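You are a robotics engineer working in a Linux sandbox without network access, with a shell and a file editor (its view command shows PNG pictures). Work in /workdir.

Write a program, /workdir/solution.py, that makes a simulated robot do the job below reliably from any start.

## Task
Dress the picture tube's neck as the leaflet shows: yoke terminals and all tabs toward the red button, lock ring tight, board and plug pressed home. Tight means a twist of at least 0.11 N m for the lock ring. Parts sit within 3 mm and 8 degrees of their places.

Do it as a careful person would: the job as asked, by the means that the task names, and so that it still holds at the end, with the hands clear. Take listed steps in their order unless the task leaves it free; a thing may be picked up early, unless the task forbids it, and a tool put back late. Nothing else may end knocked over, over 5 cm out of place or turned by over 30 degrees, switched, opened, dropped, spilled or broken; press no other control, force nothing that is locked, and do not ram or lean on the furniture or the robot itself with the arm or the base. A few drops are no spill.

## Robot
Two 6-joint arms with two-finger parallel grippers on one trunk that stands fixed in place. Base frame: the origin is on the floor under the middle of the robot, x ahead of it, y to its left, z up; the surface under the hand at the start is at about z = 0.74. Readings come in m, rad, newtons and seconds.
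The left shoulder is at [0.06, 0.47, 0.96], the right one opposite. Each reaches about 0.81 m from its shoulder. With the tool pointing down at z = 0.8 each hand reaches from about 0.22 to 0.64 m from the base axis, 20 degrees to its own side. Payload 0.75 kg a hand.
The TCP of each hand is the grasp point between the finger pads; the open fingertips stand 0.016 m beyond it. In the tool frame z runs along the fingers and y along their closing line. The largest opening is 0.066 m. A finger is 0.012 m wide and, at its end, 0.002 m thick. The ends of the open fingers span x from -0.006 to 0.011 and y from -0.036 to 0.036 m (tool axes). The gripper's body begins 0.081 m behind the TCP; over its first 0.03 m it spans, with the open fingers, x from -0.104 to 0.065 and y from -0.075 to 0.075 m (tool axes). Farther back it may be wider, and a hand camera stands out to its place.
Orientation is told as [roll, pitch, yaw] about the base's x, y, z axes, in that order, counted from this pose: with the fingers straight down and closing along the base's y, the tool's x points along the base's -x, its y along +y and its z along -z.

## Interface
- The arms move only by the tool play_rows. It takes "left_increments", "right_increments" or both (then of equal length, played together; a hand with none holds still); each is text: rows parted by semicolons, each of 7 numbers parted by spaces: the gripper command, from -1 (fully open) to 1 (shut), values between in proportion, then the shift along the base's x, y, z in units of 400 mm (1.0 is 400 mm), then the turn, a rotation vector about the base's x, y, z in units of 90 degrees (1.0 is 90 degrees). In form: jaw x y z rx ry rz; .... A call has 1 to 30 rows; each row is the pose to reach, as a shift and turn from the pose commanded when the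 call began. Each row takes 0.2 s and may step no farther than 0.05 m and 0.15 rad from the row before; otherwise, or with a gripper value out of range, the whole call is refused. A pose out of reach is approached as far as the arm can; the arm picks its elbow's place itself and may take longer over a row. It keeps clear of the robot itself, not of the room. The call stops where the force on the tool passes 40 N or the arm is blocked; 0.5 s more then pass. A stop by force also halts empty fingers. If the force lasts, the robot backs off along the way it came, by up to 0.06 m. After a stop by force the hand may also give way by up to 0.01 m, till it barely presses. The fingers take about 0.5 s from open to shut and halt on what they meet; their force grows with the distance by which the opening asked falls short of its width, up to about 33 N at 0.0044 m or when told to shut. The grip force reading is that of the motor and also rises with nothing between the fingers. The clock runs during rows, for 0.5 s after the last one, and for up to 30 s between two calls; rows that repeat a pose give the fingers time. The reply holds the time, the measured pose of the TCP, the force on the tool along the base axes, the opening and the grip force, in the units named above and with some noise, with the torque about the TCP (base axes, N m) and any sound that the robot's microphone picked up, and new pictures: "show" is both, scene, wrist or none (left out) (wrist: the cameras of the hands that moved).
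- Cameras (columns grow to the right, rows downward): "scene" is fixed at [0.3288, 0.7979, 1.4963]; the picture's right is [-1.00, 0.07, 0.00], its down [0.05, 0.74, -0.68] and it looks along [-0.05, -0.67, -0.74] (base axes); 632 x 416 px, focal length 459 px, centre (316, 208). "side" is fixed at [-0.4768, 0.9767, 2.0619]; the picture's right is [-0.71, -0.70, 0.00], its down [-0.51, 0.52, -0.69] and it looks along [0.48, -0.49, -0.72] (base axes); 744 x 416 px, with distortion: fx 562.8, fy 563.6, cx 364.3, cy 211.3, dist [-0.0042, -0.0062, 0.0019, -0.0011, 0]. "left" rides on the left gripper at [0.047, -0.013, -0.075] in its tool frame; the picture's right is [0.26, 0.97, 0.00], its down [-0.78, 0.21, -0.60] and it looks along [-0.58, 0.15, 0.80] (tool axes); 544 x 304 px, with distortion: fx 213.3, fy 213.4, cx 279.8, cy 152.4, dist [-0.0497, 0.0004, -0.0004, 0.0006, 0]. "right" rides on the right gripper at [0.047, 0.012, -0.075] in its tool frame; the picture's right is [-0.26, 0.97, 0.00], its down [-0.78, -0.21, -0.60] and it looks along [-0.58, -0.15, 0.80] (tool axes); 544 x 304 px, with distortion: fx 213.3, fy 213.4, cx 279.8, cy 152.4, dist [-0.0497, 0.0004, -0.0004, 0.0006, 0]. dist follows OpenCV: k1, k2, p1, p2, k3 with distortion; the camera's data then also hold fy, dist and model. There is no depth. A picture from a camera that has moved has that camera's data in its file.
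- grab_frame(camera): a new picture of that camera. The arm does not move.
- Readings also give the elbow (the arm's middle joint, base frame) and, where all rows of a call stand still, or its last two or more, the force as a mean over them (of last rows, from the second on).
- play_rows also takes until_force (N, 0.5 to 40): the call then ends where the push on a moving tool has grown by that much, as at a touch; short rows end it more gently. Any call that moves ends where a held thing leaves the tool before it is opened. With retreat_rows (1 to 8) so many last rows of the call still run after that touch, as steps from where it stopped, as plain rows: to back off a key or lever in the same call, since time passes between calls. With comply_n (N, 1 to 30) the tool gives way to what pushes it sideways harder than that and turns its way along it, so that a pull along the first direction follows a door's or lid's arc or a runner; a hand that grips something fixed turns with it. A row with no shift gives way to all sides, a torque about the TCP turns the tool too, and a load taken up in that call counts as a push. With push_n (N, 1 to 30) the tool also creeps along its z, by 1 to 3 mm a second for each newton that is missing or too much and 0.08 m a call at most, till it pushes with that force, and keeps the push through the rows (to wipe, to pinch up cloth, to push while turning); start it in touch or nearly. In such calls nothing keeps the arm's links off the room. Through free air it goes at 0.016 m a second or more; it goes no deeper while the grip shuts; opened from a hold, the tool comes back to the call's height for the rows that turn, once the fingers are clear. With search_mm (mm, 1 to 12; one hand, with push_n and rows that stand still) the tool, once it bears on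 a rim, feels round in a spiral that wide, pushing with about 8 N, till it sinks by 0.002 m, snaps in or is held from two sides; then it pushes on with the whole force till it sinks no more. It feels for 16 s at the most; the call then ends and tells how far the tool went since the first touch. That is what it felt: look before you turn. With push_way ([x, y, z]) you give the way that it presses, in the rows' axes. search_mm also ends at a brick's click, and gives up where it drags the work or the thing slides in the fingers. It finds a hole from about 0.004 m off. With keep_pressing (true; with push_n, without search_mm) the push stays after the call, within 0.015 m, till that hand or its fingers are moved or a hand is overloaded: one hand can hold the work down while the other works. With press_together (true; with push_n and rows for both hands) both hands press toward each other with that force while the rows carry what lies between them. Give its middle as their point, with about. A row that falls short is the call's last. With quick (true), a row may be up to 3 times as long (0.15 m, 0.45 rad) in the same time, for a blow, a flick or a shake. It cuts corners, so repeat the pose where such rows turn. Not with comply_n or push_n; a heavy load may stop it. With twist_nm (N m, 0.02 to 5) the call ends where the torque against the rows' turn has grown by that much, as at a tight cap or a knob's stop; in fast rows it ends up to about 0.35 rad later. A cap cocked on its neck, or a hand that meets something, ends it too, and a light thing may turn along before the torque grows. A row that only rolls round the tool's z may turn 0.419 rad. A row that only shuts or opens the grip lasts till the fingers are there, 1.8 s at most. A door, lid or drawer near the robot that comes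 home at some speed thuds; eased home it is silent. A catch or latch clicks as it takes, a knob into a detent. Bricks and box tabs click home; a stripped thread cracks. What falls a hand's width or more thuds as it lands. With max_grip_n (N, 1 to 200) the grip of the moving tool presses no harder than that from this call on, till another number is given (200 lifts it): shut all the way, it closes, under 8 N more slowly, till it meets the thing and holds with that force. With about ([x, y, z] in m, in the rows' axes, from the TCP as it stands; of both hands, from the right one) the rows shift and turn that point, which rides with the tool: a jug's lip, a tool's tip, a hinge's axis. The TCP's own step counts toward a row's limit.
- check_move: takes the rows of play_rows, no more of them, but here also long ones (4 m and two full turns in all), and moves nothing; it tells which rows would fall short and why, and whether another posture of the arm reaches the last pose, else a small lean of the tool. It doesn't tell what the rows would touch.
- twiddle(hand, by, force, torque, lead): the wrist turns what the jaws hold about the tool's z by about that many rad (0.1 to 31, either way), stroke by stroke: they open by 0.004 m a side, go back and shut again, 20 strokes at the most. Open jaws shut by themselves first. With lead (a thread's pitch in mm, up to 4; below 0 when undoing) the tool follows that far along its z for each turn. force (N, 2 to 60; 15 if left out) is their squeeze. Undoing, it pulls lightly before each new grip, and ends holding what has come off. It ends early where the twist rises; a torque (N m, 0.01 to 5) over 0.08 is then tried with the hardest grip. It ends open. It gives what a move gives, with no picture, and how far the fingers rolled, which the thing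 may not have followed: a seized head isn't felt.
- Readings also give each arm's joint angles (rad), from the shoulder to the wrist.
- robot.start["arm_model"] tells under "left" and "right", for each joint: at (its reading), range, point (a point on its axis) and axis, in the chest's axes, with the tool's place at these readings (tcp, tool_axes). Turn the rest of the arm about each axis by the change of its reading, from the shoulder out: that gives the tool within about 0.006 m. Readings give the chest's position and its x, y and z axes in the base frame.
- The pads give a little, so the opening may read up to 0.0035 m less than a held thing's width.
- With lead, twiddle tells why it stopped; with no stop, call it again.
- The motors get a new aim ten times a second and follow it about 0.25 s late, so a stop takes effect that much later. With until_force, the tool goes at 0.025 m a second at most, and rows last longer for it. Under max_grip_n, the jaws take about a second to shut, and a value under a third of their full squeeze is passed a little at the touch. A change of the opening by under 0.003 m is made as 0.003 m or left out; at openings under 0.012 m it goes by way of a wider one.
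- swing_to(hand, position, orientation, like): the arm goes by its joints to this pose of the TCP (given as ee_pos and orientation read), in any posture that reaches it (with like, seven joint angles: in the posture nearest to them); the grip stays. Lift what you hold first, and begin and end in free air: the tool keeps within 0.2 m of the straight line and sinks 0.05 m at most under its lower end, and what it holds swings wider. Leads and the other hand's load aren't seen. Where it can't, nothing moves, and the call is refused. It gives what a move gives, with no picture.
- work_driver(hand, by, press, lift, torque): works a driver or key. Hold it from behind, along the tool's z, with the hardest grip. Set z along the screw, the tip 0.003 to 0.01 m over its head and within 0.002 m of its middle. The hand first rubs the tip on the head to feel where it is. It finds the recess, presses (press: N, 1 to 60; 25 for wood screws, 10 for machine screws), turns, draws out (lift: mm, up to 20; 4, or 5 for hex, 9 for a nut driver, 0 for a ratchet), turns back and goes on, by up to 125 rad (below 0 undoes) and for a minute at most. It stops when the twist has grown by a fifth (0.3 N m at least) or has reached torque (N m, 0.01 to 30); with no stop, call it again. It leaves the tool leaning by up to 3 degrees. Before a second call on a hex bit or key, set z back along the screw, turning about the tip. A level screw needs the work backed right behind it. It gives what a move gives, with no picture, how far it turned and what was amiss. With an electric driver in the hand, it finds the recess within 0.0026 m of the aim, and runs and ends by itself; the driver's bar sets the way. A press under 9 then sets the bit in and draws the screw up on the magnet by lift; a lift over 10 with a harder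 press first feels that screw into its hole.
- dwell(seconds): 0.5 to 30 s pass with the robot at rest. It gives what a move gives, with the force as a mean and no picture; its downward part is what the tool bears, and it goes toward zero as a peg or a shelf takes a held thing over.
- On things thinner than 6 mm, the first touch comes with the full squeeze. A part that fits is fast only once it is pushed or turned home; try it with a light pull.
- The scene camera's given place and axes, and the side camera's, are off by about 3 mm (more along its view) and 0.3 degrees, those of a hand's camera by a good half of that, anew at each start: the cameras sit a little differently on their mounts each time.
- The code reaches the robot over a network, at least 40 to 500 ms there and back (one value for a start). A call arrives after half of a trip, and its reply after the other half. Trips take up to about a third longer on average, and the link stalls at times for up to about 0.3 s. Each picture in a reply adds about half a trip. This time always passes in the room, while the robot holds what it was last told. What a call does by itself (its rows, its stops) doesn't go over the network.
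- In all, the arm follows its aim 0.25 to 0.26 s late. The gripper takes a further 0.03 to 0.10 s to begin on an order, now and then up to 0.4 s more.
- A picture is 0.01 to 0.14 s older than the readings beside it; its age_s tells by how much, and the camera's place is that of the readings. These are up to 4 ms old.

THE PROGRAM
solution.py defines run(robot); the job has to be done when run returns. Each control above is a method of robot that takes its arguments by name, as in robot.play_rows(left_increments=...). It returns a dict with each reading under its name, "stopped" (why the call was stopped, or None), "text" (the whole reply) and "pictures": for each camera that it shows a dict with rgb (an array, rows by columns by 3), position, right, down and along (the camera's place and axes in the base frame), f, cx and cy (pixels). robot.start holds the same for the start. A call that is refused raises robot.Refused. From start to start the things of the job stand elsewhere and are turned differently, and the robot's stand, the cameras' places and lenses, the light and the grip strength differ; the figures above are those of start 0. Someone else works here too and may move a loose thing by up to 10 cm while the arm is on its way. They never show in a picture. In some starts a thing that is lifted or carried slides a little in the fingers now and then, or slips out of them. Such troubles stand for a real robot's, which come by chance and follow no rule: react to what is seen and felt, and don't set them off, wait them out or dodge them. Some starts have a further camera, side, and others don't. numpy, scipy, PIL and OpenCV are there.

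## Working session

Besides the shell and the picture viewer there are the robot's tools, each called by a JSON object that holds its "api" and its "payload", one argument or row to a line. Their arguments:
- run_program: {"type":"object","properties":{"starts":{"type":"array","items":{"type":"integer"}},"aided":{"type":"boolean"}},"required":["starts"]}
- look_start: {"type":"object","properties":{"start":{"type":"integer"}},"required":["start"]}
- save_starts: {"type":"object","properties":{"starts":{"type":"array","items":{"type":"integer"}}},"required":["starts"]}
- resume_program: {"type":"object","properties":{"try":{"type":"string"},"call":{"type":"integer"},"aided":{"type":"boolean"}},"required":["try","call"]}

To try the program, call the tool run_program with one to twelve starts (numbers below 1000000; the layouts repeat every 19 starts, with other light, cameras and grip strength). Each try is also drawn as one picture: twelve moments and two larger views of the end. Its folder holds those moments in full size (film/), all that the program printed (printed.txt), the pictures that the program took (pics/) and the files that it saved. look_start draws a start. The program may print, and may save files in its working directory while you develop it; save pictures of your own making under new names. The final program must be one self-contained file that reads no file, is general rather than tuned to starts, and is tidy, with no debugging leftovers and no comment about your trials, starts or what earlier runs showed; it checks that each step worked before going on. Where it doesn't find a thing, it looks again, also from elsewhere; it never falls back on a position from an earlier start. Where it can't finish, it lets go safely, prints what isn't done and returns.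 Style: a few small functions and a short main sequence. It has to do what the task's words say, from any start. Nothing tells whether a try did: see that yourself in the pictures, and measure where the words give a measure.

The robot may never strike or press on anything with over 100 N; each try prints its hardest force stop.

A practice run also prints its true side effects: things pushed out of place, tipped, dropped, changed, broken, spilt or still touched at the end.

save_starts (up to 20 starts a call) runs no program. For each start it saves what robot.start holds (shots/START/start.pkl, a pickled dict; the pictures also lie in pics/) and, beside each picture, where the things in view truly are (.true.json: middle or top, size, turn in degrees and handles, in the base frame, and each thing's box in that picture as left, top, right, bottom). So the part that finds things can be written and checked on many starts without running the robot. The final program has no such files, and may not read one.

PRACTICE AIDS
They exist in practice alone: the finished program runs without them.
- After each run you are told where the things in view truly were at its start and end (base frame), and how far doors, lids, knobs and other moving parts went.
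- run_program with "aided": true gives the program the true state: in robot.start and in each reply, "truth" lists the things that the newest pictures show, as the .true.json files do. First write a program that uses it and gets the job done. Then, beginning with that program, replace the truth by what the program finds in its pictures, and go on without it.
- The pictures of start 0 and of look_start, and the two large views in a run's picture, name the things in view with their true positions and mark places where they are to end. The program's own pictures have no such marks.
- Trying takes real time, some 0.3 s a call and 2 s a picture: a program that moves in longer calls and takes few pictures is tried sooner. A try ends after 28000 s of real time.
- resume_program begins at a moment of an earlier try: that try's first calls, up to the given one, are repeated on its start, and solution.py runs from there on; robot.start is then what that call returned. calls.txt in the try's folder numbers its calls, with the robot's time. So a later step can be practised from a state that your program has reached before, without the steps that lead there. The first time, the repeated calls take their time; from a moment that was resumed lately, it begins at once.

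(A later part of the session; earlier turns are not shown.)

```bash
cd /workdir; cat src/30_vision.py src/40_map.py
```

```text
# ---------------------------------------------------------------- seeing

# Colours are told by the logarithms of red / green, of green / blue and of the brightness.
# Hues: angle, its spread, least strength. Greys: least and most brightness, least red / green, most strength.
HUES = {"red": (8, 20, 0.6), "orange": (54, 14, 0.8), "yellow": (84, 13, 0.8), "green": (135, 25, 0.5),
        "blue": (-132, 25, 0.42), "wood": (66, 20, 0.4), "brass": (70, 20, 0.33), "copper": (38, 20, 0.3),
        "felt": (115, 30, 0.25)}
GREYS = {"black": (0, 4.25, -0.1, 0.15), "dark": (0, 4.0, -1, 0.3), "slate": (3.4, 4.45, -0.09, 0.15),
         "grey": (3.9, 5.15, -0.09, 0.15), "glass": (4.35, 6, -0.13, 0.17), "cream": (4.4, 6, -0.07, 0.26),
         "white": (4.4, 6, -0.1, 0.2), "pale": (4, 6, -0.09, 0.17), "shade": (0, 4.15, -1, 0.45)}
ALIKE = ["grey", "glass", "cream", "white", "pale"]  # an edge between two of these need not show
MAT_COLOUR = np.array([96, 102, 98])
EDGE_NOISE = 0.6


def tones(rgb):
    red, green, blue = np.moveaxis(np.log(rgb + 6), -1, 0)
    return red - green - 0.12, green - blue - 0.12, (red + green + blue) / 3


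def likeness(rgb, colour):
    """How well colours match a named one, from 0 to 1."""
    a, b, light = tones(rgb)
    if colour in HUES:
        hue, spread, least = HUES[colour]
        off = abs(wrap(np.arctan2(b, a) - hue * DEG)) / DEG
        return ramp(off, spread * 1.4, spread * 0.7) * ramp(np.hypot(a, b), least * 0.75, least * 1.15)
    if colour in GREYS:
        low, high, warm, most = GREYS[colour]
        bright = ramp(light, 4.3, 5.25) if colour == "white" else ramp(np.minimum(light - low, high - light), -0.15, 0.15)
        return bright * ramp(a, warm - 0.035, warm + 0.035) * ramp(np.hypot(a, b), most + 0.05, most - 0.05)
    return 0 * light


def balanced(rgb, samples):
    """A picture scaled so that the job board has its usual colour. samples: the board's pixels in this camera so far."""
    pixels = rgb[::9, ::9].reshape(-1, 3)
    a, b, light = tones(pixels)
    samples.append(pixels[(abs(a + 0.21) < 0.11) & (abs(b + 0.11) < 0.12) & (abs(light - 4.65) < 0.45)])
    pixels = np.concatenate(samples[:12])
    return rgb * (MAT_COLOUR / np.median(pixels, 0)).astype(np.float32) if len(pixels) > 50 else rgb


class View:
    """A picture with its lens. Points and poses given to it are in the camera's frame."""

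    def __init__(self, picture, arm=None):
        self.arm, self.q = arm, arm and arm.q
        self.pose = arm.camera_at(self.q) if arm else camera_pose(picture)
        self.focal = np.array([picture["f"], picture.get("fy", picture["f"])])
        self.centre = np.array([picture["cx"], picture["cy"]])
        self.lens = picture.get("dist", np.zeros(5))
        rgb = balanced(cv2.GaussianBlur(picture["rgb"].astype(np.float32), (0, 0), 0.7), arm.tints if arm else [])
        self.image = np.dstack([rgb, np.ones(rgb.shape[:2], np.float32)])

    def hide(self, shape, pose):
        """Mark the part of the picture that a shape covers as unseen."""
        rows, columns = self.image.shape[:2]
        flat = (np.stack(np.meshgrid(np.arange(1, columns, 3), np.arange(1, rows, 3)), -1) - self.centre) / self.focal
        straight = flat
        for _ in range(3):
            straight = flat / (1 + self.lens[0] * np.square(straight).sum(-1, keepdims=True))
        rays = np.dstack([straight, np.ones(flat.shape[:2])])
        free = np.isinf(cast(rays.reshape(-1, 3), [(shape, pose)])[0]).reshape(flat.shape[:2])
        self.image[..., 3] *= cv2.resize(free.astype(np.float32), (columns, rows))

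    def project(self, points):
        flat = points[..., :2] / np.maximum(points[..., 2:], MM)
        k1, k2, p1, p2, k3 = self.lens
        r = np.minimum(np.square(flat).sum(-1, keepdims=True), 4)
        scale = 1 + r * (k1 + r * (k2 + r * k3)) + 2 * (flat @ [p2, p1])[..., None]
        return (flat * scale + r * [p2, p1]) * self.focal + self.centre

    def sample(self, pixels):
        """Colours at a grid of pixels, and whether they are seen."""
        values = cv2.remap(self.image, np.clip(pixels, -9, 9999).astype(np.float32), None, cv2.INTER_LINEAR)
        return values[..., :3], values[..., 3] > 0.9


def match(view, shape, guesses, plane, reach):
    """Slide each guess over a plane, up to reach either way: its best score by colours, and its pose there."""
    points = apply(guesses[::3], shape.points).reshape(-1, 3)
    shadow = points * (spot(plane) @ plane[:3, 2] / (points @ plane[:3, 2]))[:, None]
    half = min(abs(apply(inverse(plane), shadow)).max(), 1.6 * shape.size) + 6 * MM
    cells = 18 if reach > half / 2 else 30
    step, rim, side = half / cells, int(reach / half * cells) + 1, 2 * cells + 1
    ticks = np.arange(-cells - rim, cells + rim + 1) * step
    grid = np.stack(np.meshgrid(ticks, ticks, indexing="ij"), -1) @ plane[:3, :2].T + spot(plane)
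    rgb, seen = view.sample(view.project(grid))
    likes = {colour: likeness(rgb, colour) * seen for colour in shape.colours}
    if max(like.sum() for like in likes.values()) < 0.03 * side ** 2:
        return np.zeros(len(guesses)), guesses
    rays = grid[rim:-rim, rim:-rim].reshape(-1, 3)
    colours = np.array([cast(rays, [(shape, guess)])[1] for guess in guesses]).reshape(-1, side, side)
    scores, weights = 0.0, 1e-6
    for colour, like in likes.items():
        inside = colours == colour
        around = ndimage.maximum_filter(inside, (1, *[1 + 2 * (cells // 9)] * 2)) & ~inside
        within, beside = np.split(mean_under(like, seen, np.concatenate([inside, around])), 2, axis=1)
        weight = np.sqrt(inside.sum((1, 2)))
        scores, weights = scores + weight * (within - beside), weights + weight.mean()
    places = np.column_stack(np.divmod(scores.argmax(0), 2 * rim + 1))
    return scores.max(0) / weights, shifted(guesses, (places - rim) * step @ plane[:3, :2].T)


def mean_under(values, seen, masks):
    """Mean of the seen values under each mask, for every place of the mask."""
    masks = masks.astype(np.float32)
    total, count = (np.array([cv2.matchTemplate(image.astype(np.float32), mask, cv2.TM_CCORR).ravel() for mask in masks]).T
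                    for image in (values, seen))
    return total / np.maximum(count, 0.7 * masks.sum((1, 2)) + 1e-6)


def expected_edges(view, shape, pose, others):
    """Points of a shape where the colour should change. With each: whether it is on a lower rim, whether on a
    round solid, its pixel, the edge's normal there, and the colours before and after."""
    eye = spot(inverse(pose))
    rows = []
    for solid in (solid for solid in shape.solids if solid.rounding is not None):
        for points, along in solid.edges(eye, max(2.5 * length(eye - shape.level * Z) / view.focal[0], MM)):
            across = unit(np.cross(points - eye, along))
            square = np.where(along[:, 2] > 0.5, abs(across).sum(1) if isinstance(solid, Block) else 1,
                              abs(across[:, 2]) + length(across[:, :2]))
            rows.append(np.column_stack([points, along, across, solid.rounding * MM * (square - 1),
                                         points[:, 2] < solid.low + 1e-6, np.full(len(points), isinstance(solid, Pipe))]))
    points, along, across, cut, lower, circular = np.hsplit(np.concatenate(rows), [3, 6, 9, 10, 11])
    reach = length(points - eye)
    (deep_a, a), (deep_b, b) = (cast(apply(pose, points + sign * across * reach[:, None] / view.focal[0]),
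                                     [(shape, pose), *others]) for sign in (-0.4, 0.4))
    points = points + across * cut * np.clip(30 * (np.minimum(deep_a, 2) - np.minimum(deep_b, 2)), -1, 1)[:, None]
    pixels, ahead, aside = (view.project(apply(pose, points + 0.1 * MM * way)) for way in (0, along, across))
    normals = unit(ahead - pixels)[:, ::-1] * [-1, 1]
    normals *= np.sign(((aside - pixels) * normals).sum(1))[:, None]
    keep = (a != b) & (np.maximum(deep_a, deep_b) > 1 - MM / reach)
    keep &= view.sample(pixels[:, None] + normals[:, None] * np.array([[-3], [3]]))[1].all(1)
    return [values[keep] for values in (points, lower, circular, pixels, normals, a, b)]


def find_edges(view, pixels, normals, before, after, width):
    """How far along each normal the one colour turns into the other, and whether it does."""
    ticks = np.arange(-width - 3, width + 3.1, 0.5)
    rgb, seen = view.sample(pixels[:, None] + normals[:, None] * ticks[:, None])
    profile = np.zeros(seen.shape)
    for colour in {*before, *after}:
        profile += likeness(rgb, colour) * (1.0 * (before == colour) - (after == colour))[:, None]
    total, middle = np.cumsum(profile, 1), np.arange(6, len(ticks) - 6)
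    first, second = (total[:, middle - 1] - total[:, middle - 6]) / 5, (total[:, middle + 5] - total[:, middle]) / 5
    contrast = length(np.log(rgb[:, middle - 3] + 6) - np.log(rgb[:, middle + 3] + 6))
    grey = np.isin([before, after], ["grey", "pale"]).any(0)[:, None] * np.maximum(first, -second)
    steps = first - second + 0.3 * (1 + grey) * ramp(contrast, 0.1, 0.7) - 0.15 * abs(ticks[middle]) / width
    steps *= seen[:, middle - 4] & seen[:, middle + 4]
    rough = ticks[middle[steps.argmax(1)]]
    fine = rough
    for _ in range(2):
        rgb = view.sample(pixels[:, None] + normals[:, None] * (fine[:, None] + np.arange(-2.5, 2.6, 0.5))[..., None])[0]
        change = rgb[:, :1] - rgb[:, -1:]
        share = np.clip(((rgb - rgb[:, -1:]) * change).sum(2) / (np.square(change).sum(2) + 1e-6), 0, 1)
        fine = fine - 2.5 + (share[:, 1:] + share[:, :-1]).sum(1) / 4
    return fine, (steps.max(1) > 0.35) & (abs(fine - rough) < 1.8) & (length(change[:, 0]) > 9)


@dataclass
class Sighting:
    """A pose in a camera's frame. For a nudge of it, base + slope @ nudge is the misfit to the picture."""
    arm: "Arm"
    q: np.ndarray
    pose: np.ndarray
    base: np.ndarray
    slope: np.ndarray
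    count: int  # edge points that the picture bears out
    share: float  # the same as a share of those that should show

    def misfit(self, view, pose):
        """The misfit for a pose in the base frame."""
        return self.base + offset(view.pose @ self.pose, pose) @ self.slope.T


def fit(view, shape, guess, spread, pivot, others=(), widths=(5, 3, 2)):
    """Fit a shape's edges to the picture. spread: how far off the guess may be, in the pivot's frame on the shape."""
    state, spread = np.zeros(8), np.append(spread, [0.3, 0.6])

    def placed(change):
        return guess @ pivot @ nudge(change) @ inverse(pivot)

    def misfit(poses, extras):
        """Edges look a little swollen, and dark lower rims a little high: two extra unknowns."""
        local = np.where(circular, points @ turn(Z, heading(inverse(pose) @ poses)), points)
        model = view.project(apply(poses, local + lower * MM * Z * (0.5 + extras[:, 1, None, None])))
        return ((model - pixels) * normals).sum(-1) + extras[:, :1] * outward

    for width in widths:
        pose = placed(state)
        points, lower, circular, pixels, normals, before, after = expected_edges(view, shape, pose, others)
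        if len(points) < 12:
            return None
        shift, found = find_edges(view, pixels, normals, before, after, width)
        if found.sum() < 10:
            return None
        due = (found | ~(np.isin(before, ALIKE) & np.isin(after, ALIKE))).sum()
        outward = (1.0 * np.isin(before, shape.colours) - np.isin(after, shape.colours))[found]
        pixels = pixels + normals * shift[:, None]
        points, lower, circular, pixels, normals = (v[found] for v in (points, lower, circular, pixels, normals))
        for scale in (width / 2, width / 3, width / 5):
            errors, slopes = linearise(lambda step: misfit(placed(state + step), (state + step)[:, 6:]), 8)
            weights = 1 / np.hypot(1, errors / scale) / EDGE_NOISE
            state -= np.linalg.lstsq(np.vstack([slopes * weights[:, None], np.diag(1 / spread)]),
                                     np.append(errors * weights, state / spread), rcond=None)[0]
    best = placed(state)
    errors, slopes = linearise(lambda step: misfit(best @ nudge(step[:, 2:]), state[6:] + step[:, :2]), 8)
    prior = np.column_stack([np.eye(2, 8), state[6:]]) / spread[6:, None]
    root = np.linalg.qr(np.vstack([np.column_stack([slopes, errors]) * weights[:, None], prior]), "r")[2:8, 2:]
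    count = (abs(errors) < 0.9).sum()
    return Sighting(view.arm, view.q, best, *blurred(root, best, points.mean(0), 0.008 if circular.any() else 0.025),
                    count, count / due)


def blurred(root, pose, middle, scale):
    """Base and slope of a fit, weakened by what the camera's pose and the shape's scale round its middle may be off."""
    ray = middle - spot(inverse(pose))
    doubt = np.diag([(0.15 * MM + 0.001 * length(ray)) ** 2] * 3 + [(0.8 * DEG) ** 2] * 3)
    doubt[:3, :3] += np.outer(ray, ray) * scale ** 2
    slope = np.hstack([root[:, :3], root[:, 3:6] + root[:, :3] @ (middle @ SKEW).reshape(3, 3)])
    root = np.linalg.solve(np.linalg.cholesky(np.eye(6) + slope @ doubt @ slope.T), root)
    return root[:, 6], root[:, :6]


def pads_seen(view, pose):
    """How much lighter than its surroundings the board is where its solder pads would be. They tell its ends apart."""
    points = SOLDER_PADS[:, None] + 3 * MM * np.array([0 * X, X, Y, -X, -Y])
    rgb, seen = view.sample(view.project(apply(inverse(view.pose) @ pose, points)))
    return np.mean(tones(rgb)[2] @ [1, -0.25, -0.25, -0.25, -0.25] * seen.all(1))


def share_seen(view, shape, pose, others):
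    """How much of a shape, posed in the base frame, is near enough, in the picture and not behind other things."""
    points = apply(inverse(view.pose) @ pose, shape.points[::1 + len(shape.points) // 60])
    if view.arm and length(points).min() > 0.38:
        return 0.0
    return np.mean(view.sample(view.project(points)[None])[1][0] & (cast(points, others)[0] > 0.97))

# ---------------------------------------------------------------- where things are

MAT = 0.748
LEVELS = MAT + np.array([0, 8, -8]) * MM  # the job board, the rests on it, the table beside it
FLAT = np.array([60 * MM, 60 * MM, 0.2 * MM, 0.2 * DEG, 0.2 * DEG, 1.0])
LOOSE = np.array([60 * MM, 60 * MM, 8 * MM, 15 * DEG, 15 * DEG, 1.0])


def lying(name):
    """How a thing lies on a spot at the origin."""
    return frame((-8 * MM, 0, 6 * MM), turn(Y, np.pi / 2)) if name == "plug" else frame()


@functools.cache
def attitudes(name):
    """Rotations that cover all the ways in which a thing could lie. Rings look the same upside down."""
    shape, step = SHAPES[name], 22.5 * DEG
    return np.array([turn(Z, toward) @ turn(Y, tip) @ turn(Z, spin)
                     for tip in np.arange(5 if shape.height < 13 * MM else 9) * step
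                     for toward in np.linspace(0, 2 * np.pi, 1 + int(15.5 * np.sin(tip) + 0.01), endpoint=False)
                     for spin in np.arange(0, max(shape.period, step) - 1e-6, step)])


@dataclass(eq=False)
class Mark:
    """A thing at rest, seen in one picture or more. spread: how far it may be from the expected pose."""
    name: str
    pose: np.ndarray
    expected: np.ndarray
    spread: np.ndarray
    sightings: list = field(default_factory=list)
    votes: np.ndarray = 0.0  # how well the pictures so far agree with each way that it might be turned
    examined: bool = False  # whether close pictures have settled how it lies
    home: bool = False  # whether it has been screwed or pressed home

    @property
    def shape(self):
        return SHAPES[self.name]

    @property
    def middle(self):
        return spot(self.pose @ frame(self.shape.level * Z))

    def note(self, sighting):
        """Keep a sighting in place of any from the same spot, and only so many in all."""
        kept = [s for s in self.sightings if s.arm is not sighting.arm or abs(s.q - sighting.q).max() > 0.04]
        self.sightings = kept[:8] + kept[8:][-8:] + [sighting]

    def reset(self, pose):
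        """Start afresh at another pose."""
        self.pose, self.expected, self.sightings = pose, pose, []

    def seen_in(self, view):
        return any(sighting.q is view.q for sighting in self.sightings)

    def lay_flat(self):
        """Take the thing to lie flat from now on, if it nearly does on one of the known levels."""
        foot = self.pose @ inverse(lying(self.name))
        level = LEVELS[abs(LEVELS - foot[2, 3]).argmin()]
        if abs(level - foot[2, 3]) < 3.5 * MM and slant(foot) < 6 * DEG:
            self.expected, self.spread = upright([*foot[:2, 3], level], heading(foot)) @ lying(self.name), FLAT


def level_offset(mark, pose):
    """Like offset, but in level axes whichever way the thing lies."""
    level = frame(spot(mark.expected))
    return offset(level, pose @ inverse(mark.expected) @ level)


def sighting_misfits(arm, pairs):
    """Misfits of (mark, sighting) pairs, and their slopes along the arm's errors and the marks' nudges."""
    marks, seen, base, slope, q = map(np.array, zip(*[(mark.pose, s.pose, s.base, s.slope, s.q) for mark, s in pairs]))

    def misfit(steps):
        cameras = arm.camera_at(q, arm.errors + steps[:, None, 6:])
        return base + (slope @ offset(cameras @ seen, marks @ nudge(steps[:, None]))[..., None])[..., 0]

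    return linearise(misfit, 6 + len(arm.errors))


def adjust(arms, marks, rounds=2):
    """Find the poses of the marks and the arms' reading errors that explain all sightings best."""
    count = len(ERROR_SPREAD)
    slots = {mark: 2 * count + 6 * i + np.arange(6) for i, mark in enumerate(marks)}
    for _ in range(rounds):
        matrix, pull = np.zeros((2 * count + 6 * len(marks),) * 2), np.zeros(2 * count + 6 * len(marks))

        def add(columns, errors, slopes, weight=1.0):
            matrix[np.ix_(columns, columns)] += weight * slopes.T @ slopes
            pull[columns] += weight * slopes.T @ errors

        for mark in marks:
            add(slots[mark], *linearise(lambda step: level_offset(mark, mark.pose @ nudge(step)) / mark.spread, 6))
        for i, arm in enumerate(arms):
            own = i * count + np.arange(count)
            add(own, arm.errors / ERROR_SPREAD, np.diag(1 / ERROR_SPREAD))
            pairs = [(mark, s) for mark in marks for s in mark.sightings if s.arm is arm]
            for (mark, _), errors, slopes in zip(pairs, *sighting_misfits(arm, pairs)) if pairs else ():
                add(np.append(slots[mark], own), errors, slopes, 1 / np.sqrt(1 + errors @ errors / 8))
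        step = -np.linalg.solve(matrix, pull)
        for i, arm in enumerate(arms):
            arm.errors = arm.errors + step[i * count:(i + 1) * count]
        for mark in marks:
            mark.pose = mark.pose @ nudge(step[slots[mark]] * [1, 1, 1, 1, 1, mark.shape.period != ROUND])
```

```bash
cd /workdir; cat src/50_bench.py src/55_ways.py
```

```text
# ---------------------------------------------------------------- the bench

ORDER = ["cushion", "yoke", "red ring", "red ring", "spacer", "blue ring", "blue ring", "spacer",
         "yellow ring", "yellow ring", "lock ring", "board", "plug"]
MAGNETS = ["red ring", "blue ring", "yellow ring"]
ON_RESTS = {"cushion", "spacer", *MAGNETS}
TILE = 0.1
TILES = np.array(list(itertools.product(np.arange(0.23, 0.6, TILE), np.arange(-0.55, 0.7, TILE), [MAT])))


class Bench:
    """What stands where, as far as the cameras have shown it."""

    def __init__(self, robot):
        self.robot = robot
        self.arms = [Arm(robot, name) for name in ("left", "right")]
        self.marks, self.loose, self.stack = [], [], []
        self.fixtures = [(PLATFORM, frame())]
        self.rough, self.setbacks, self.last_seen = True, 0, TILES.mean(0)

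    @property
    def tube(self):
        return next((mark for mark in self.stack + self.loose if mark.name == "tube"), None)

    @property
    def top(self):
        return max(mark.pose[2, 3] + mark.shape.height for mark in self.stack)

    @property
    def tall(self):
        """The loose parts that a hand could knock over."""
        return [mark for mark in self.loose if mark.name == "yoke"]

    def on_neck(self, pose):
        return length(spot(pose - self.tube.pose)[:2]) < 20 * MM

    def missing(self):
        found = [mark.name for mark in self.loose + self.stack] + [arm.held for arm in self.arms]
        return [name for name in dict.fromkeys(["tube"] + ORDER) if found.count(name) < (["tube"] + ORDER).count(name)]

    def standing(self, without=None):
        """Shapes and poses of all that stands on the table."""
        things = [(mark.shape, mark.pose) for mark in self.loose + self.stack if mark is not without]
        return things + self.fixtures + ([(SURROUNDINGS, frame(spot(self.tube.pose)))] if self.tube else [])

    def room_at(self, place, without=None):
        """How far a place on the table is from the nearest thing."""
        return min(shape.distance(pose, place[None] + 5 * MM * Z)[0] for shape, pose in self.standing(without))

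    def scenery(self, view, without=None):
        """The same in a camera's frame, with what its hand holds."""
        camera, arm = inverse(view.pose), view.arm
        held = [(SHAPES[arm.held], inverse(arm.eye) @ arm.grip)] if arm and arm.held else []
        return [(shape, camera @ pose) for shape, pose in self.standing(without)] + held

    def add(self, group, name, pose, spread, sightings=()):
        mark = Mark(name, pose, pose, spread, [s for s in sightings if s.arm])
        self.marks.append(mark)
        group.append(mark)
        return mark

    def update(self, *views):
        self.marks = [mark for mark in self.marks if mark.sightings or mark in self.loose + self.stack]
        adjust(self.arms, self.marks, 4 if self.rough else 2)
        for view in (view for view in views if view.arm):
            view.pose = view.arm.camera_at(view.q)
        for mark in self.loose:
            if mark.spread is LOOSE and len(mark.sightings) > 2 and not self.rough:
                mark.lay_flat()

    def slide(self, view, name, pose, reach, step=20 * DEG):
        """Scores by colours for a thing near a pose, for each way of turning it, and its poses."""
        shape, camera = SHAPES[name], inverse(view.pose)
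        plane = frame(spot(pose @ frame(shape.level * Z)))
        period = 2 * np.pi if name == "plug" else shape.period
        yaws = wrap(np.arange(0, period - 1e-6, step), period) if period else np.zeros(1)
        scores, poses = match(view, shape, camera @ plane @ upright(0 * Z, yaws) @ inverse(plane) @ pose, camera @ plane, reach)
        return scores, view.pose @ poses

    def best_slide(self, *arguments):
        return max(zip(*self.slide(*arguments)), key=lambda found: found[0])

    def measure(self, view, name, pose, others, flat):
        """Fit a thing that stands near a pose to a picture."""
        spread = [4 * MM, 4 * MM, 2 * MM, 2 * DEG, 2 * DEG, 10 * DEG] if flat else \
            [4 * MM, 4 * MM, 8 * MM, 8 * DEG, 8 * DEG, 10 * DEG]
        level = inverse(pose) @ frame(spot(pose @ frame(SHAPES[name].level * Z)))
        sighting = fit(view, SHAPES[name], inverse(view.pose) @ pose, spread, level, others)
        return sighting if sighting and sighting.share > 0.5 else None

    def recheck(self, view, mark):
        """Measure a loose thing anew, turn it the way that the pictures favour, or strike it off if it is gone."""
        others = self.scenery(view, mark)
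        seen = share_seen(view, mark.shape, mark.pose, others)
        if seen < 0.55:
            return
        scores, poses = self.slide(view, mark.name, mark.pose, 45 * MM if self.rough else 9 * MM)
        mark.votes = 0.8 * mark.votes + scores * (seen / length(spot(view.pose) - mark.middle)) ** 3
        best = 0 if mark.examined else mark.votes.argmax()
        flat = mark.spread is FLAT and not self.rough
        if scores[best] > 0.2 and (sighting := self.measure(view, mark.name, poses[best], others, flat)):
            if gap(mark.pose, poses[best])[1] > 30 * DEG:
                self.rough or print("   turned", mark.name, round(scores[best], 2), gap(mark.pose, poses[best])[1] / DEG)  # dev
                mark.reset(poses[best])
                mark.votes = np.roll(mark.votes, -best)
            mark.note(sighting)
        elif seen > 0.9 and scores.max() < 0.15 and not self.rough:
            self.loose.remove(mark)
            print("   lost", mark.name, scores.max())  # dev

    def observe(self, view):
        """Take in a hand's picture: measure the things in it anew, and look for those that are missing.
        Of the parts on the neck only the yoke and the uppermost are measured."""
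        for mark in list(self.loose):
            self.recheck(view, mark)
        for mark in self.stack:
            wanted = mark.name in ("tube", "yoke") or mark is self.stack[-1]
            if wanted and length(spot(view.pose) - mark.middle) < 0.4:
                if sighting := self.measure(view, mark.name, mark.pose, self.scenery(view, mark), True):
                    mark.note(sighting)
        self.update(view)
        for mark in self.loose:
            if not self.rough and mark.seen_in(view) and length(mark.sightings[-1].misfit(view, mark.pose)) > 12:
                print("   shifted", mark.name, length(mark.sightings[-1].misfit(view, mark.pose)))  # dev
                mark.sightings, mark.spread, mark.examined = mark.sightings[-1:], LOOSE, False
                self.update(view)
        wanted = [name for name in self.missing() if not self.rough or name in ["tube", *MAGNETS]]
        self.discover([view], wanted + [mark.name for mark in self.tall if not mark.seen_in(view) and not self.rough])
        return view

    def stack_shift(self, view):
        """How far beside its mapped place the tube with its parts stands, going by this picture alone."""
        slopes, errors = [np.diag(1 / np.array([1.2, 1.2, 0.8])) / MM], [np.zeros(3)]
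        for mark in self.stack:
            for s in (s for s in mark.sightings if s.q is view.q):
                errors.append(s.misfit(view, mark.pose))
                slopes.append(s.slope[:, :3] @ mark.pose[:3, :3].T)
                VERBOSE and print("      ", mark.name, round(s.share, 2), errors[-1] @ errors[-1])  # dev
        return -np.linalg.lstsq(np.vstack(slopes), np.concatenate(errors), rcond=None)[0]

    def candidates(self, view, name):
        """Poses anywhere in a picture where the colours suggest a thing."""
        for tile in TILES:
            near = not view.arm or length(tile - spot(view.pose)) < 0.43
            if near and (not self.tube or length(tile - self.tube.middle) < 0.55):
                pose = frame(tile + 8 * MM * Z * (name in ON_RESTS)) @ lying(name)
                score, pose = self.best_slide(view, name, pose, TILE / 2, np.pi)
                for _ in range(2 * (score > 0.25)):
                    score, pose = self.best_slide(view, name, pose, SHAPES[name].size / 4 + 3 * MM)
                if score > 0.4 and share_seen(view, SHAPES[name], pose, self.scenery(view)) > 0.8:
                    yield pose

    def discover(self, views, names):
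        """Search whole pictures for things. The tall yoke is believed first, then what the pictures agree on best."""
        finds = []
        for view, name in itertools.product(views, names if self.tube else {"tube"} & {*names}):
            for pose in self.candidates(view, name):
                if not any(name == find[1] and length(spot(pose - find[2])) < 10 * MM for find in finds):
                    scores = [self.best_slide(other, name, pose, 12 * MM)[0] for other in views
                              if share_seen(other, SHAPES[name], pose, self.scenery(other)) > 0.7]
                    finds += [(sum(scores) / (len(scores) + 0.2), name, pose, view)]
        wanted = set(names)
        for score, name, pose, view in sorted(finds, key=lambda find: (find[1] != "yoke", -find[0])):
            taken = any(length((mark.middle - spot(pose))[:2]) < max(mark.shape.radius, SHAPES[name].radius) / 2
                        for mark in self.loose + self.stack)
            stale = [mark for mark in self.tall if mark.name == name]
            if score > 0.33 and name in wanted and not taken and all(gap(mark.pose, pose)[0] < 0.13 for mark in stale):
                if sighting := self.measure(view, name, pose, self.scenery(view, *stale), False):
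                    self.loose = [mark for mark in self.loose if mark not in stale]
                    self.add(self.loose, name, pose, FLAT if self.rough else LOOSE, [sighting])
                    wanted -= {name} - {*self.missing()}
                    self.rough or print("   found", name, round(score, 2), spot(pose) * 1e3, heading(pose) / DEG)  # dev
                    self.update(*views)

    def fit_together(self, views, mark, pose):
        """Fit a thing to several pictures: how much they bear it out, its pose, and the sightings."""
        for _ in range(3):
            pairs = [(view, sighting) for view in views
                     if (sighting := self.measure(view, mark.name, pose, self.scenery(view, mark), False))]
            errors, slopes = linearise(lambda steps: np.hstack(
                [steps / LOOSE] + [sighting.misfit(view, pose @ nudge(steps)) for view, sighting in pairs]), 6)
            pose = pose @ nudge(-np.linalg.lstsq(slopes, errors, rcond=None)[0])
        support = sum(s.count * s.share ** 0.5 / np.hypot(1, length(s.misfit(view, pose)) / 20) for view, s in pairs)
        return support, pose, [sighting for _, sighting in pairs]

    def identify(self, views, mark):
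        """Settle how a thing lies by trying every way on close pictures."""
        shape, middle, eyes = mark.shape, mark.middle, np.array([spot(view.pose) for view in views])
        for axes, reach in ((attitudes(mark.name)[::5], 35 * MM), (attitudes(mark.name), 7 * MM)):
            scores, rays = 0, []
            for view in views:
                camera = inverse(view.pose)
                score, poses = match(view, shape, camera @ frame(middle, axes) @ frame(-shape.level * Z),
                                     camera @ frame(middle), reach)
                scores = scores + score / len(views)
                rays.append(unit(spot(poses @ frame(shape.level * Z))) @ camera[:3, :3])
            across = np.eye(3) - np.einsum("vgi,vgj->gvij", rays, rays)
            middles = middle + np.linalg.solve(across.sum(1) + 0.01 * np.eye(3),
                                               np.einsum("gvij,vj->gi", across, eyes - middle)[..., None])[..., 0]
            middle = middles[scores.argmax()]
        starts = []
        for i in np.argsort(-scores)[:60]:
            pose = frame(middles[i], axes[i]) @ frame(-shape.level * Z)
            starts += [pose] * all(gap(pose, other)[1] > 30 * DEG for other in starts)
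        trials = [self.fit_together(views, mark, pose) for pose in starts[:10]]
        VERBOSE and print("   identify", [(round(t[0]), round(t[1][2, 2], 1)) for t in trials])  # dev
        _, mark.pose, mark.sightings = max(trials, key=lambda trial: trial[0])
        if mark.name == "board":
            flips = mark.pose @ upright(0 * Z, np.array([0, np.pi]))
            pose = max(flips, key=lambda pose: sum(pads_seen(view, pose) for view in views))
            print("   pads", [round(sum(pads_seen(view, pose) for view in views), 2) for pose in flips])  # dev
            _, mark.pose, mark.sightings = self.fit_together(views, mark, pose)
        mark.expected, mark.spread, mark.examined = mark.pose, LOOSE, True
        self.update()

    def review(self, views):
        """Measure everything again, now that the arms' errors are roughly known. Forget what only one picture shows."""
        self.update(*views)
        self.rough = False
        for mark in self.marks:
            mark.sightings = []
        for mark in self.loose:
            for view in views:
                others = self.scenery(view, mark)
                if share_seen(view, mark.shape, mark.pose, others) > 0.55:
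                    mark.sightings += filter(None, [self.measure(view, mark.name, mark.pose, others, mark.spread is FLAT)])
        self.loose = [mark for mark in self.loose if mark.sightings]
        self.update()


# ---------------------------------------------------------------- ways through the room

PARK = np.array([-0.1, -0.39, 1.8, 0, 1.73, 0])
# Where the left hand goes to see the table from a safe height: x, y, yaw and lean. The right hand mirrors it.
STATIONS = [(0.32, 0.42, 0, -20), (0.40, 0.40, -70, -15), (0.30, 0.30, 40, -15), (0.36, 0.24, -30, -25),
            (0.42, 0.28, -120, -5), (0.33, 0.14, -60, 0), (0.29, 0.15, 10, -10), (0.28, 0.05, -10, 0)]
SWEEP = np.array([0.6, 0.6, 0.5, 0.2, 0.2, 0.12])  # about how far the hand moves for a radian of each joint
DETOURS = np.array([[swivel, -rise, -bend, 0, 0, 0] for swivel in (0, -0.15, 0.15)
                    for rise, bend in ((0.15, 0), (0.3, 0), (0.5, 0), (0.3, -0.2), (0.5, -0.4), (0.1, 0.2))])


def clearance(bench, arm, q, opening=None, without=None):
    """The least room that the arm has at any of these joint readings; with an opening, its fingers and load as well."""
    tool, (elbow, wrist, _) = arm.tool_at(q), arm.links(q)
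    groups = [(apply(tool, HAND.points), 2 * MM), (np.linspace(elbow, wrist, 8), 42 * MM)]
    if opening is not None:
        groups.append((apply(tool, fingers(opening).points), 0))
        if arm.held and arm.held != without:
            groups.append((apply(tool @ arm.grip, SHAPES[arm.held].points), 0))
    points = np.concatenate([group.reshape(-1, 3) for group, _ in groups])
    margins = np.concatenate([np.full(group.size // 3, margin) for group, margin in groups])
    floor = points[:, 2] - LEVELS.min()
    if bench.tube:
        floor = np.minimum(floor, JOB_BOARD.distance(frame(spot(bench.tube.pose)), points))
    least = (floor - margins + 3 * MM * (margins == 0)).min()
    for shape, pose in bench.standing(without):
        near = length(points - spot(pose)) < shape.size + 0.08
        if near.any():
            least = min(least, (shape.distance(pose, points[near]) - margins[near]).min())
    return least


def stretch(a, b):
    """Joint readings, close together, from a to b."""
    return np.linspace(a, b, 3 + int(abs(b - a) @ SWEEP / 0.02))


def route(bench, arm, goal):
    """Joint readings by way of which the arm gets to its goal with room to spare, or None."""
    @functools.cache
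    def room(q):
        return clearance(bench, arm, np.array(q), arm.width)

    def detours(q):
        lifted = arm.joints_for(shifted(arm.tool_at(q), np.outer([0.04, 0.08, 0.14, 0.2], Z)), q[3])
        options = [*lifted, *(q + DETOURS), np.r_[q[0], PARK[1:3], q[3:]], PARK]
        return [q] + [option for option in options if arm.room(option) > 0 and room(tuple(option)) > 25 * MM]

    @functools.cache
    def clear(a, b):
        path = stretch(np.array(a), np.array(b))
        if a[4] * b[4] < 0:
            return clearance(bench, arm, path, arm.width) > 70 * MM
        near_end = min(room(a), room(b), 26 * MM) - 4 * MM
        return clearance(bench, arm, path[1:-1], arm.width) > near_end and \
            (len(path) < 10 or clearance(bench, arm, path[4:-4], arm.width) > 18 * MM)

    routes = [np.array([arm.q, a, b, goal]) for a, b in itertools.product(detours(arm.q), detours(goal))]
    for stops in sorted(routes, key=lambda stops: (abs(np.diff(stops, axis=0)) @ SWEEP).sum()):
        if all(clear(*map(tuple, stops[i:i + 2])) for i in (0, 2, 1)):
            return stops[1:]
    return None


def swing_along(arm, goal):
    """Swing to the goal, in shorter parts where the tool would stray far from the straight line."""
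    if abs(goal - arm.q).max() < 0.03:
        return
    path = spot(arm.forward(stretch(arm.q, goal)))
    straight = np.linspace(path[0], path[-1], len(path))
    if length(path - straight).max() > 0.13 or path[:, 2].min() < straight[:, 2].min() - 0.025:
        swing_along(arm, (arm.q + goal) / 2)
        swing_along(arm, goal)
    elif not arm.swing(goal):
        raise Trouble(f"the {arm.name} arm was stopped: {arm.reply['stopped']}")


def travel(bench, arm, goal):
    """Take an arm to these joint readings, with the other one out of the way."""
    for other in bench.arms:
        if other is not arm and abs(other.q - PARK).max() > 0.1 and goal is not PARK:
            travel(bench, other, PARK)
    stops = route(bench, arm, goal)
    if stops is None:
        raise Trouble(f"the {arm.name} arm finds no free way")
    for stop in stops:
        swing_along(arm, stop)


def park(bench):
    for arm in bench.arms:
        travel(bench, arm, PARK)


def awkwardness(arm, q):
    """A cost for joint readings: high near the limits and near a straight wrist, endless past them."""
    room, bend = arm.room(q), abs(q[..., 4])
    return np.where((room > 0.03) & (bend > 0.15), ramp(room, 0.2, 0) ** 2 + ramp(bend, 0.45, 0.15) ** 2, np.inf)


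def cheapest(costs, surcharge, tries=400):
    """Index and amount of the lowest cost, counting a surcharge that is dear to work out. The index may be None."""
    best, least = None, np.inf
    for flat in np.argsort(costs, axis=None)[:tries]:
        index = np.unravel_index(flat, costs.shape)
        if costs[index] >= least - 0.05:
            break
        if (total := costs[index] + surcharge(index)) < least:
            best, least = index, total
    return best, least


def unless(good):
    return 0.0 if good else np.inf


def tightness(bench, arm, q, opening, without, least, roomy):
    """A cost for joint readings that bring the hand close to things, endless where the fingers have less than least."""
    slack = clearance(bench, arm, q, opening, without) - least
    if slack < 0:
        return np.inf
    room = clearance(bench, arm, q, None, without)
    return 2 * ramp(slack, 1.5 * MM, 0) + 2 * ramp(room, roomy, 3 * MM) ** 2 + unless(room > 3 * MM)


def inspect(bench, point, distance, toward, slope, arms=None):
    """Look at a point, as nearly as can be from this distance, from the side given by a heading and at a slope."""
    arms = arms or bench.arms
    yaws, leans, farther = np.meshgrid(np.arange(0, 360, 15) * DEG, np.arange(-36, 50, 12) * DEG, [0, 0.03, 0.06, 0.1])
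    sight, axes = unit(np.array([-0.27, 0, 1])), hand_axes(yaws, leans)
    q = np.array([arm.joints_for(frame(point, axes) @ frame(-spot(arm.eye) - np.multiply.outer(distance + farther, sight)))
                  for arm in arms])
    wanted = -turn(Z, toward) @ turn(Y, np.pi / 2 - slope) @ Z
    costs = 3 * angle_between(axes @ sight, wanted) ** 2 + 6 * farther + [
        awkwardness(arm, its) + 0.5 * (abs(arm.q - PARK).max() < 0.1) for arm, its in zip(arms, q)]
    best, _ = cheapest(costs, lambda i: unless(clearance(bench, arms[i[0]], q[i], arms[i[0]].width) > 20 * MM))
    if best is None:
        return None
    travel(bench, arms[best[0]], q[best])
    return bench.observe(arms[best[0]].look())


# ---------------------------------------------------------------- looking for things

def glance(bench, arm):
    return bench.observe(arm.look())


def examine(bench, mark):
    """Look at a loose thing closely from three sides and settle how it lies. It is struck off if it is not there."""
    first = np.pi / 2 * np.sign(mark.middle[1])
    views = [inspect(bench, mark.middle, 0.11 + 0.7 * mark.shape.size, first + side, 60 * DEG) for side in (0, 2.1, -2.1)]
    views = [view for view in views if view]
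    if mark in bench.loose and views:
        bench.update(*views)
        bench.identify(views, mark)
        fitted = any(other.name == mark.name and length(other.middle - mark.middle) < 2 * MM for other in bench.stack)
        if fitted or len(mark.sightings) < len(views) / 2:
            bench.loose.remove(mark)
        print("   examined", mark.name, spot(mark.pose) * 1e3, "slant %.0f" % (slant(mark.pose) / DEG), [round(s.share, 2) for s in mark.sightings])  # dev


def search(bench, name, around):
    """Look over the table bit by bit, outward from a point, till no thing of this kind is missing."""
    tube = spot(bench.tube.pose)
    grid = [tube + (x, y, 0) for x in np.arange(-0.2, 0.21, 0.05) for y in np.arange(-0.45, 0.46, 0.05)]
    grid = [place for place in grid if bench.room_at(place) > -3 * MM]
    for side in (0, np.pi):
        places = sorted(grid, key=lambda place: length(place - around))
        while places and name in bench.missing():
            place = places.pop(0)
            if view := inspect(bench, place, 0.24, np.arctan2(*(place - tube)[1::-1]) + side, 70 * DEG):
                places = [place for place in places if length(place - spot(view.pose)) > 0.31 or
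                          share_seen(view, SHAPES[name], frame(place) @ lying(name), bench.scenery(view)) < 0.9]


def mind_tall(bench):
    """Before a hand goes low, see from a safe height that nothing tall has been moved."""
    for mark in bench.tall:
        inspect(bench, mark.middle, 0.22, np.pi, 70 * DEG)
        search(bench, mark.name, mark.middle)


def scan(bench, arm):
    """Pictures of an arm's half of the table from a safe height."""
    views = []
    for x, y, yaw, lean in STATIONS:
        swing_along(arm, arm.joints_for(frame((x, -arm.side * y, 0.99), hand_axes(-arm.side * yaw * DEG, lean * DEG))))
        views.append(glance(bench, arm))
    swing_along(arm, PARK)
    return views


def survey(bench):
    """Map the table, and learn the arms' reading errors on the way."""
    park(bench)
    bench.discover([View(bench.robot.grab_frame(camera="scene")["pictures"]["scene"])], ["tube"])
    views = [view for arm in bench.arms for view in scan(bench, arm)]
    bench.review(views)
    bench.discover(views, bench.missing() + ["holder"])
    bench.review(views)
    if not bench.tube:
        raise Lost("the picture tube is not to be seen")
    bench.stack.append(bench.loose.pop(bench.loose.index(bench.tube)))
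    for arm, (side, slope) in itertools.product(bench.arms, ((0.2, 30), (1.2, 55), (2, 35))):
        inspect(bench, spot(bench.tube.pose) + 0.13 * Z, 0.2, np.pi + arm.side * side, slope * DEG, [arm])
    for name in bench.missing():
        search(bench, name, spot(bench.tube.pose) + 0.2 * X)
    for mark in [mark for mark in bench.loose if mark.name == "plug"]:
        examine(bench, mark)
    for mark in list(bench.loose):
        if mark.name in ON_RESTS and mark.pose[2, 3] > MAT + 4 * MM:
            bench.fixtures.append((REST, upright([*mark.pose[:2, 3], LEVELS[1]], heading(bench.tube.pose))))
        elif mark.name == "holder":
            bench.fixtures.append((mark.shape, upright([*mark.pose[:2, 3], MAT], heading(mark.pose))))
            bench.loose.remove(mark)
```

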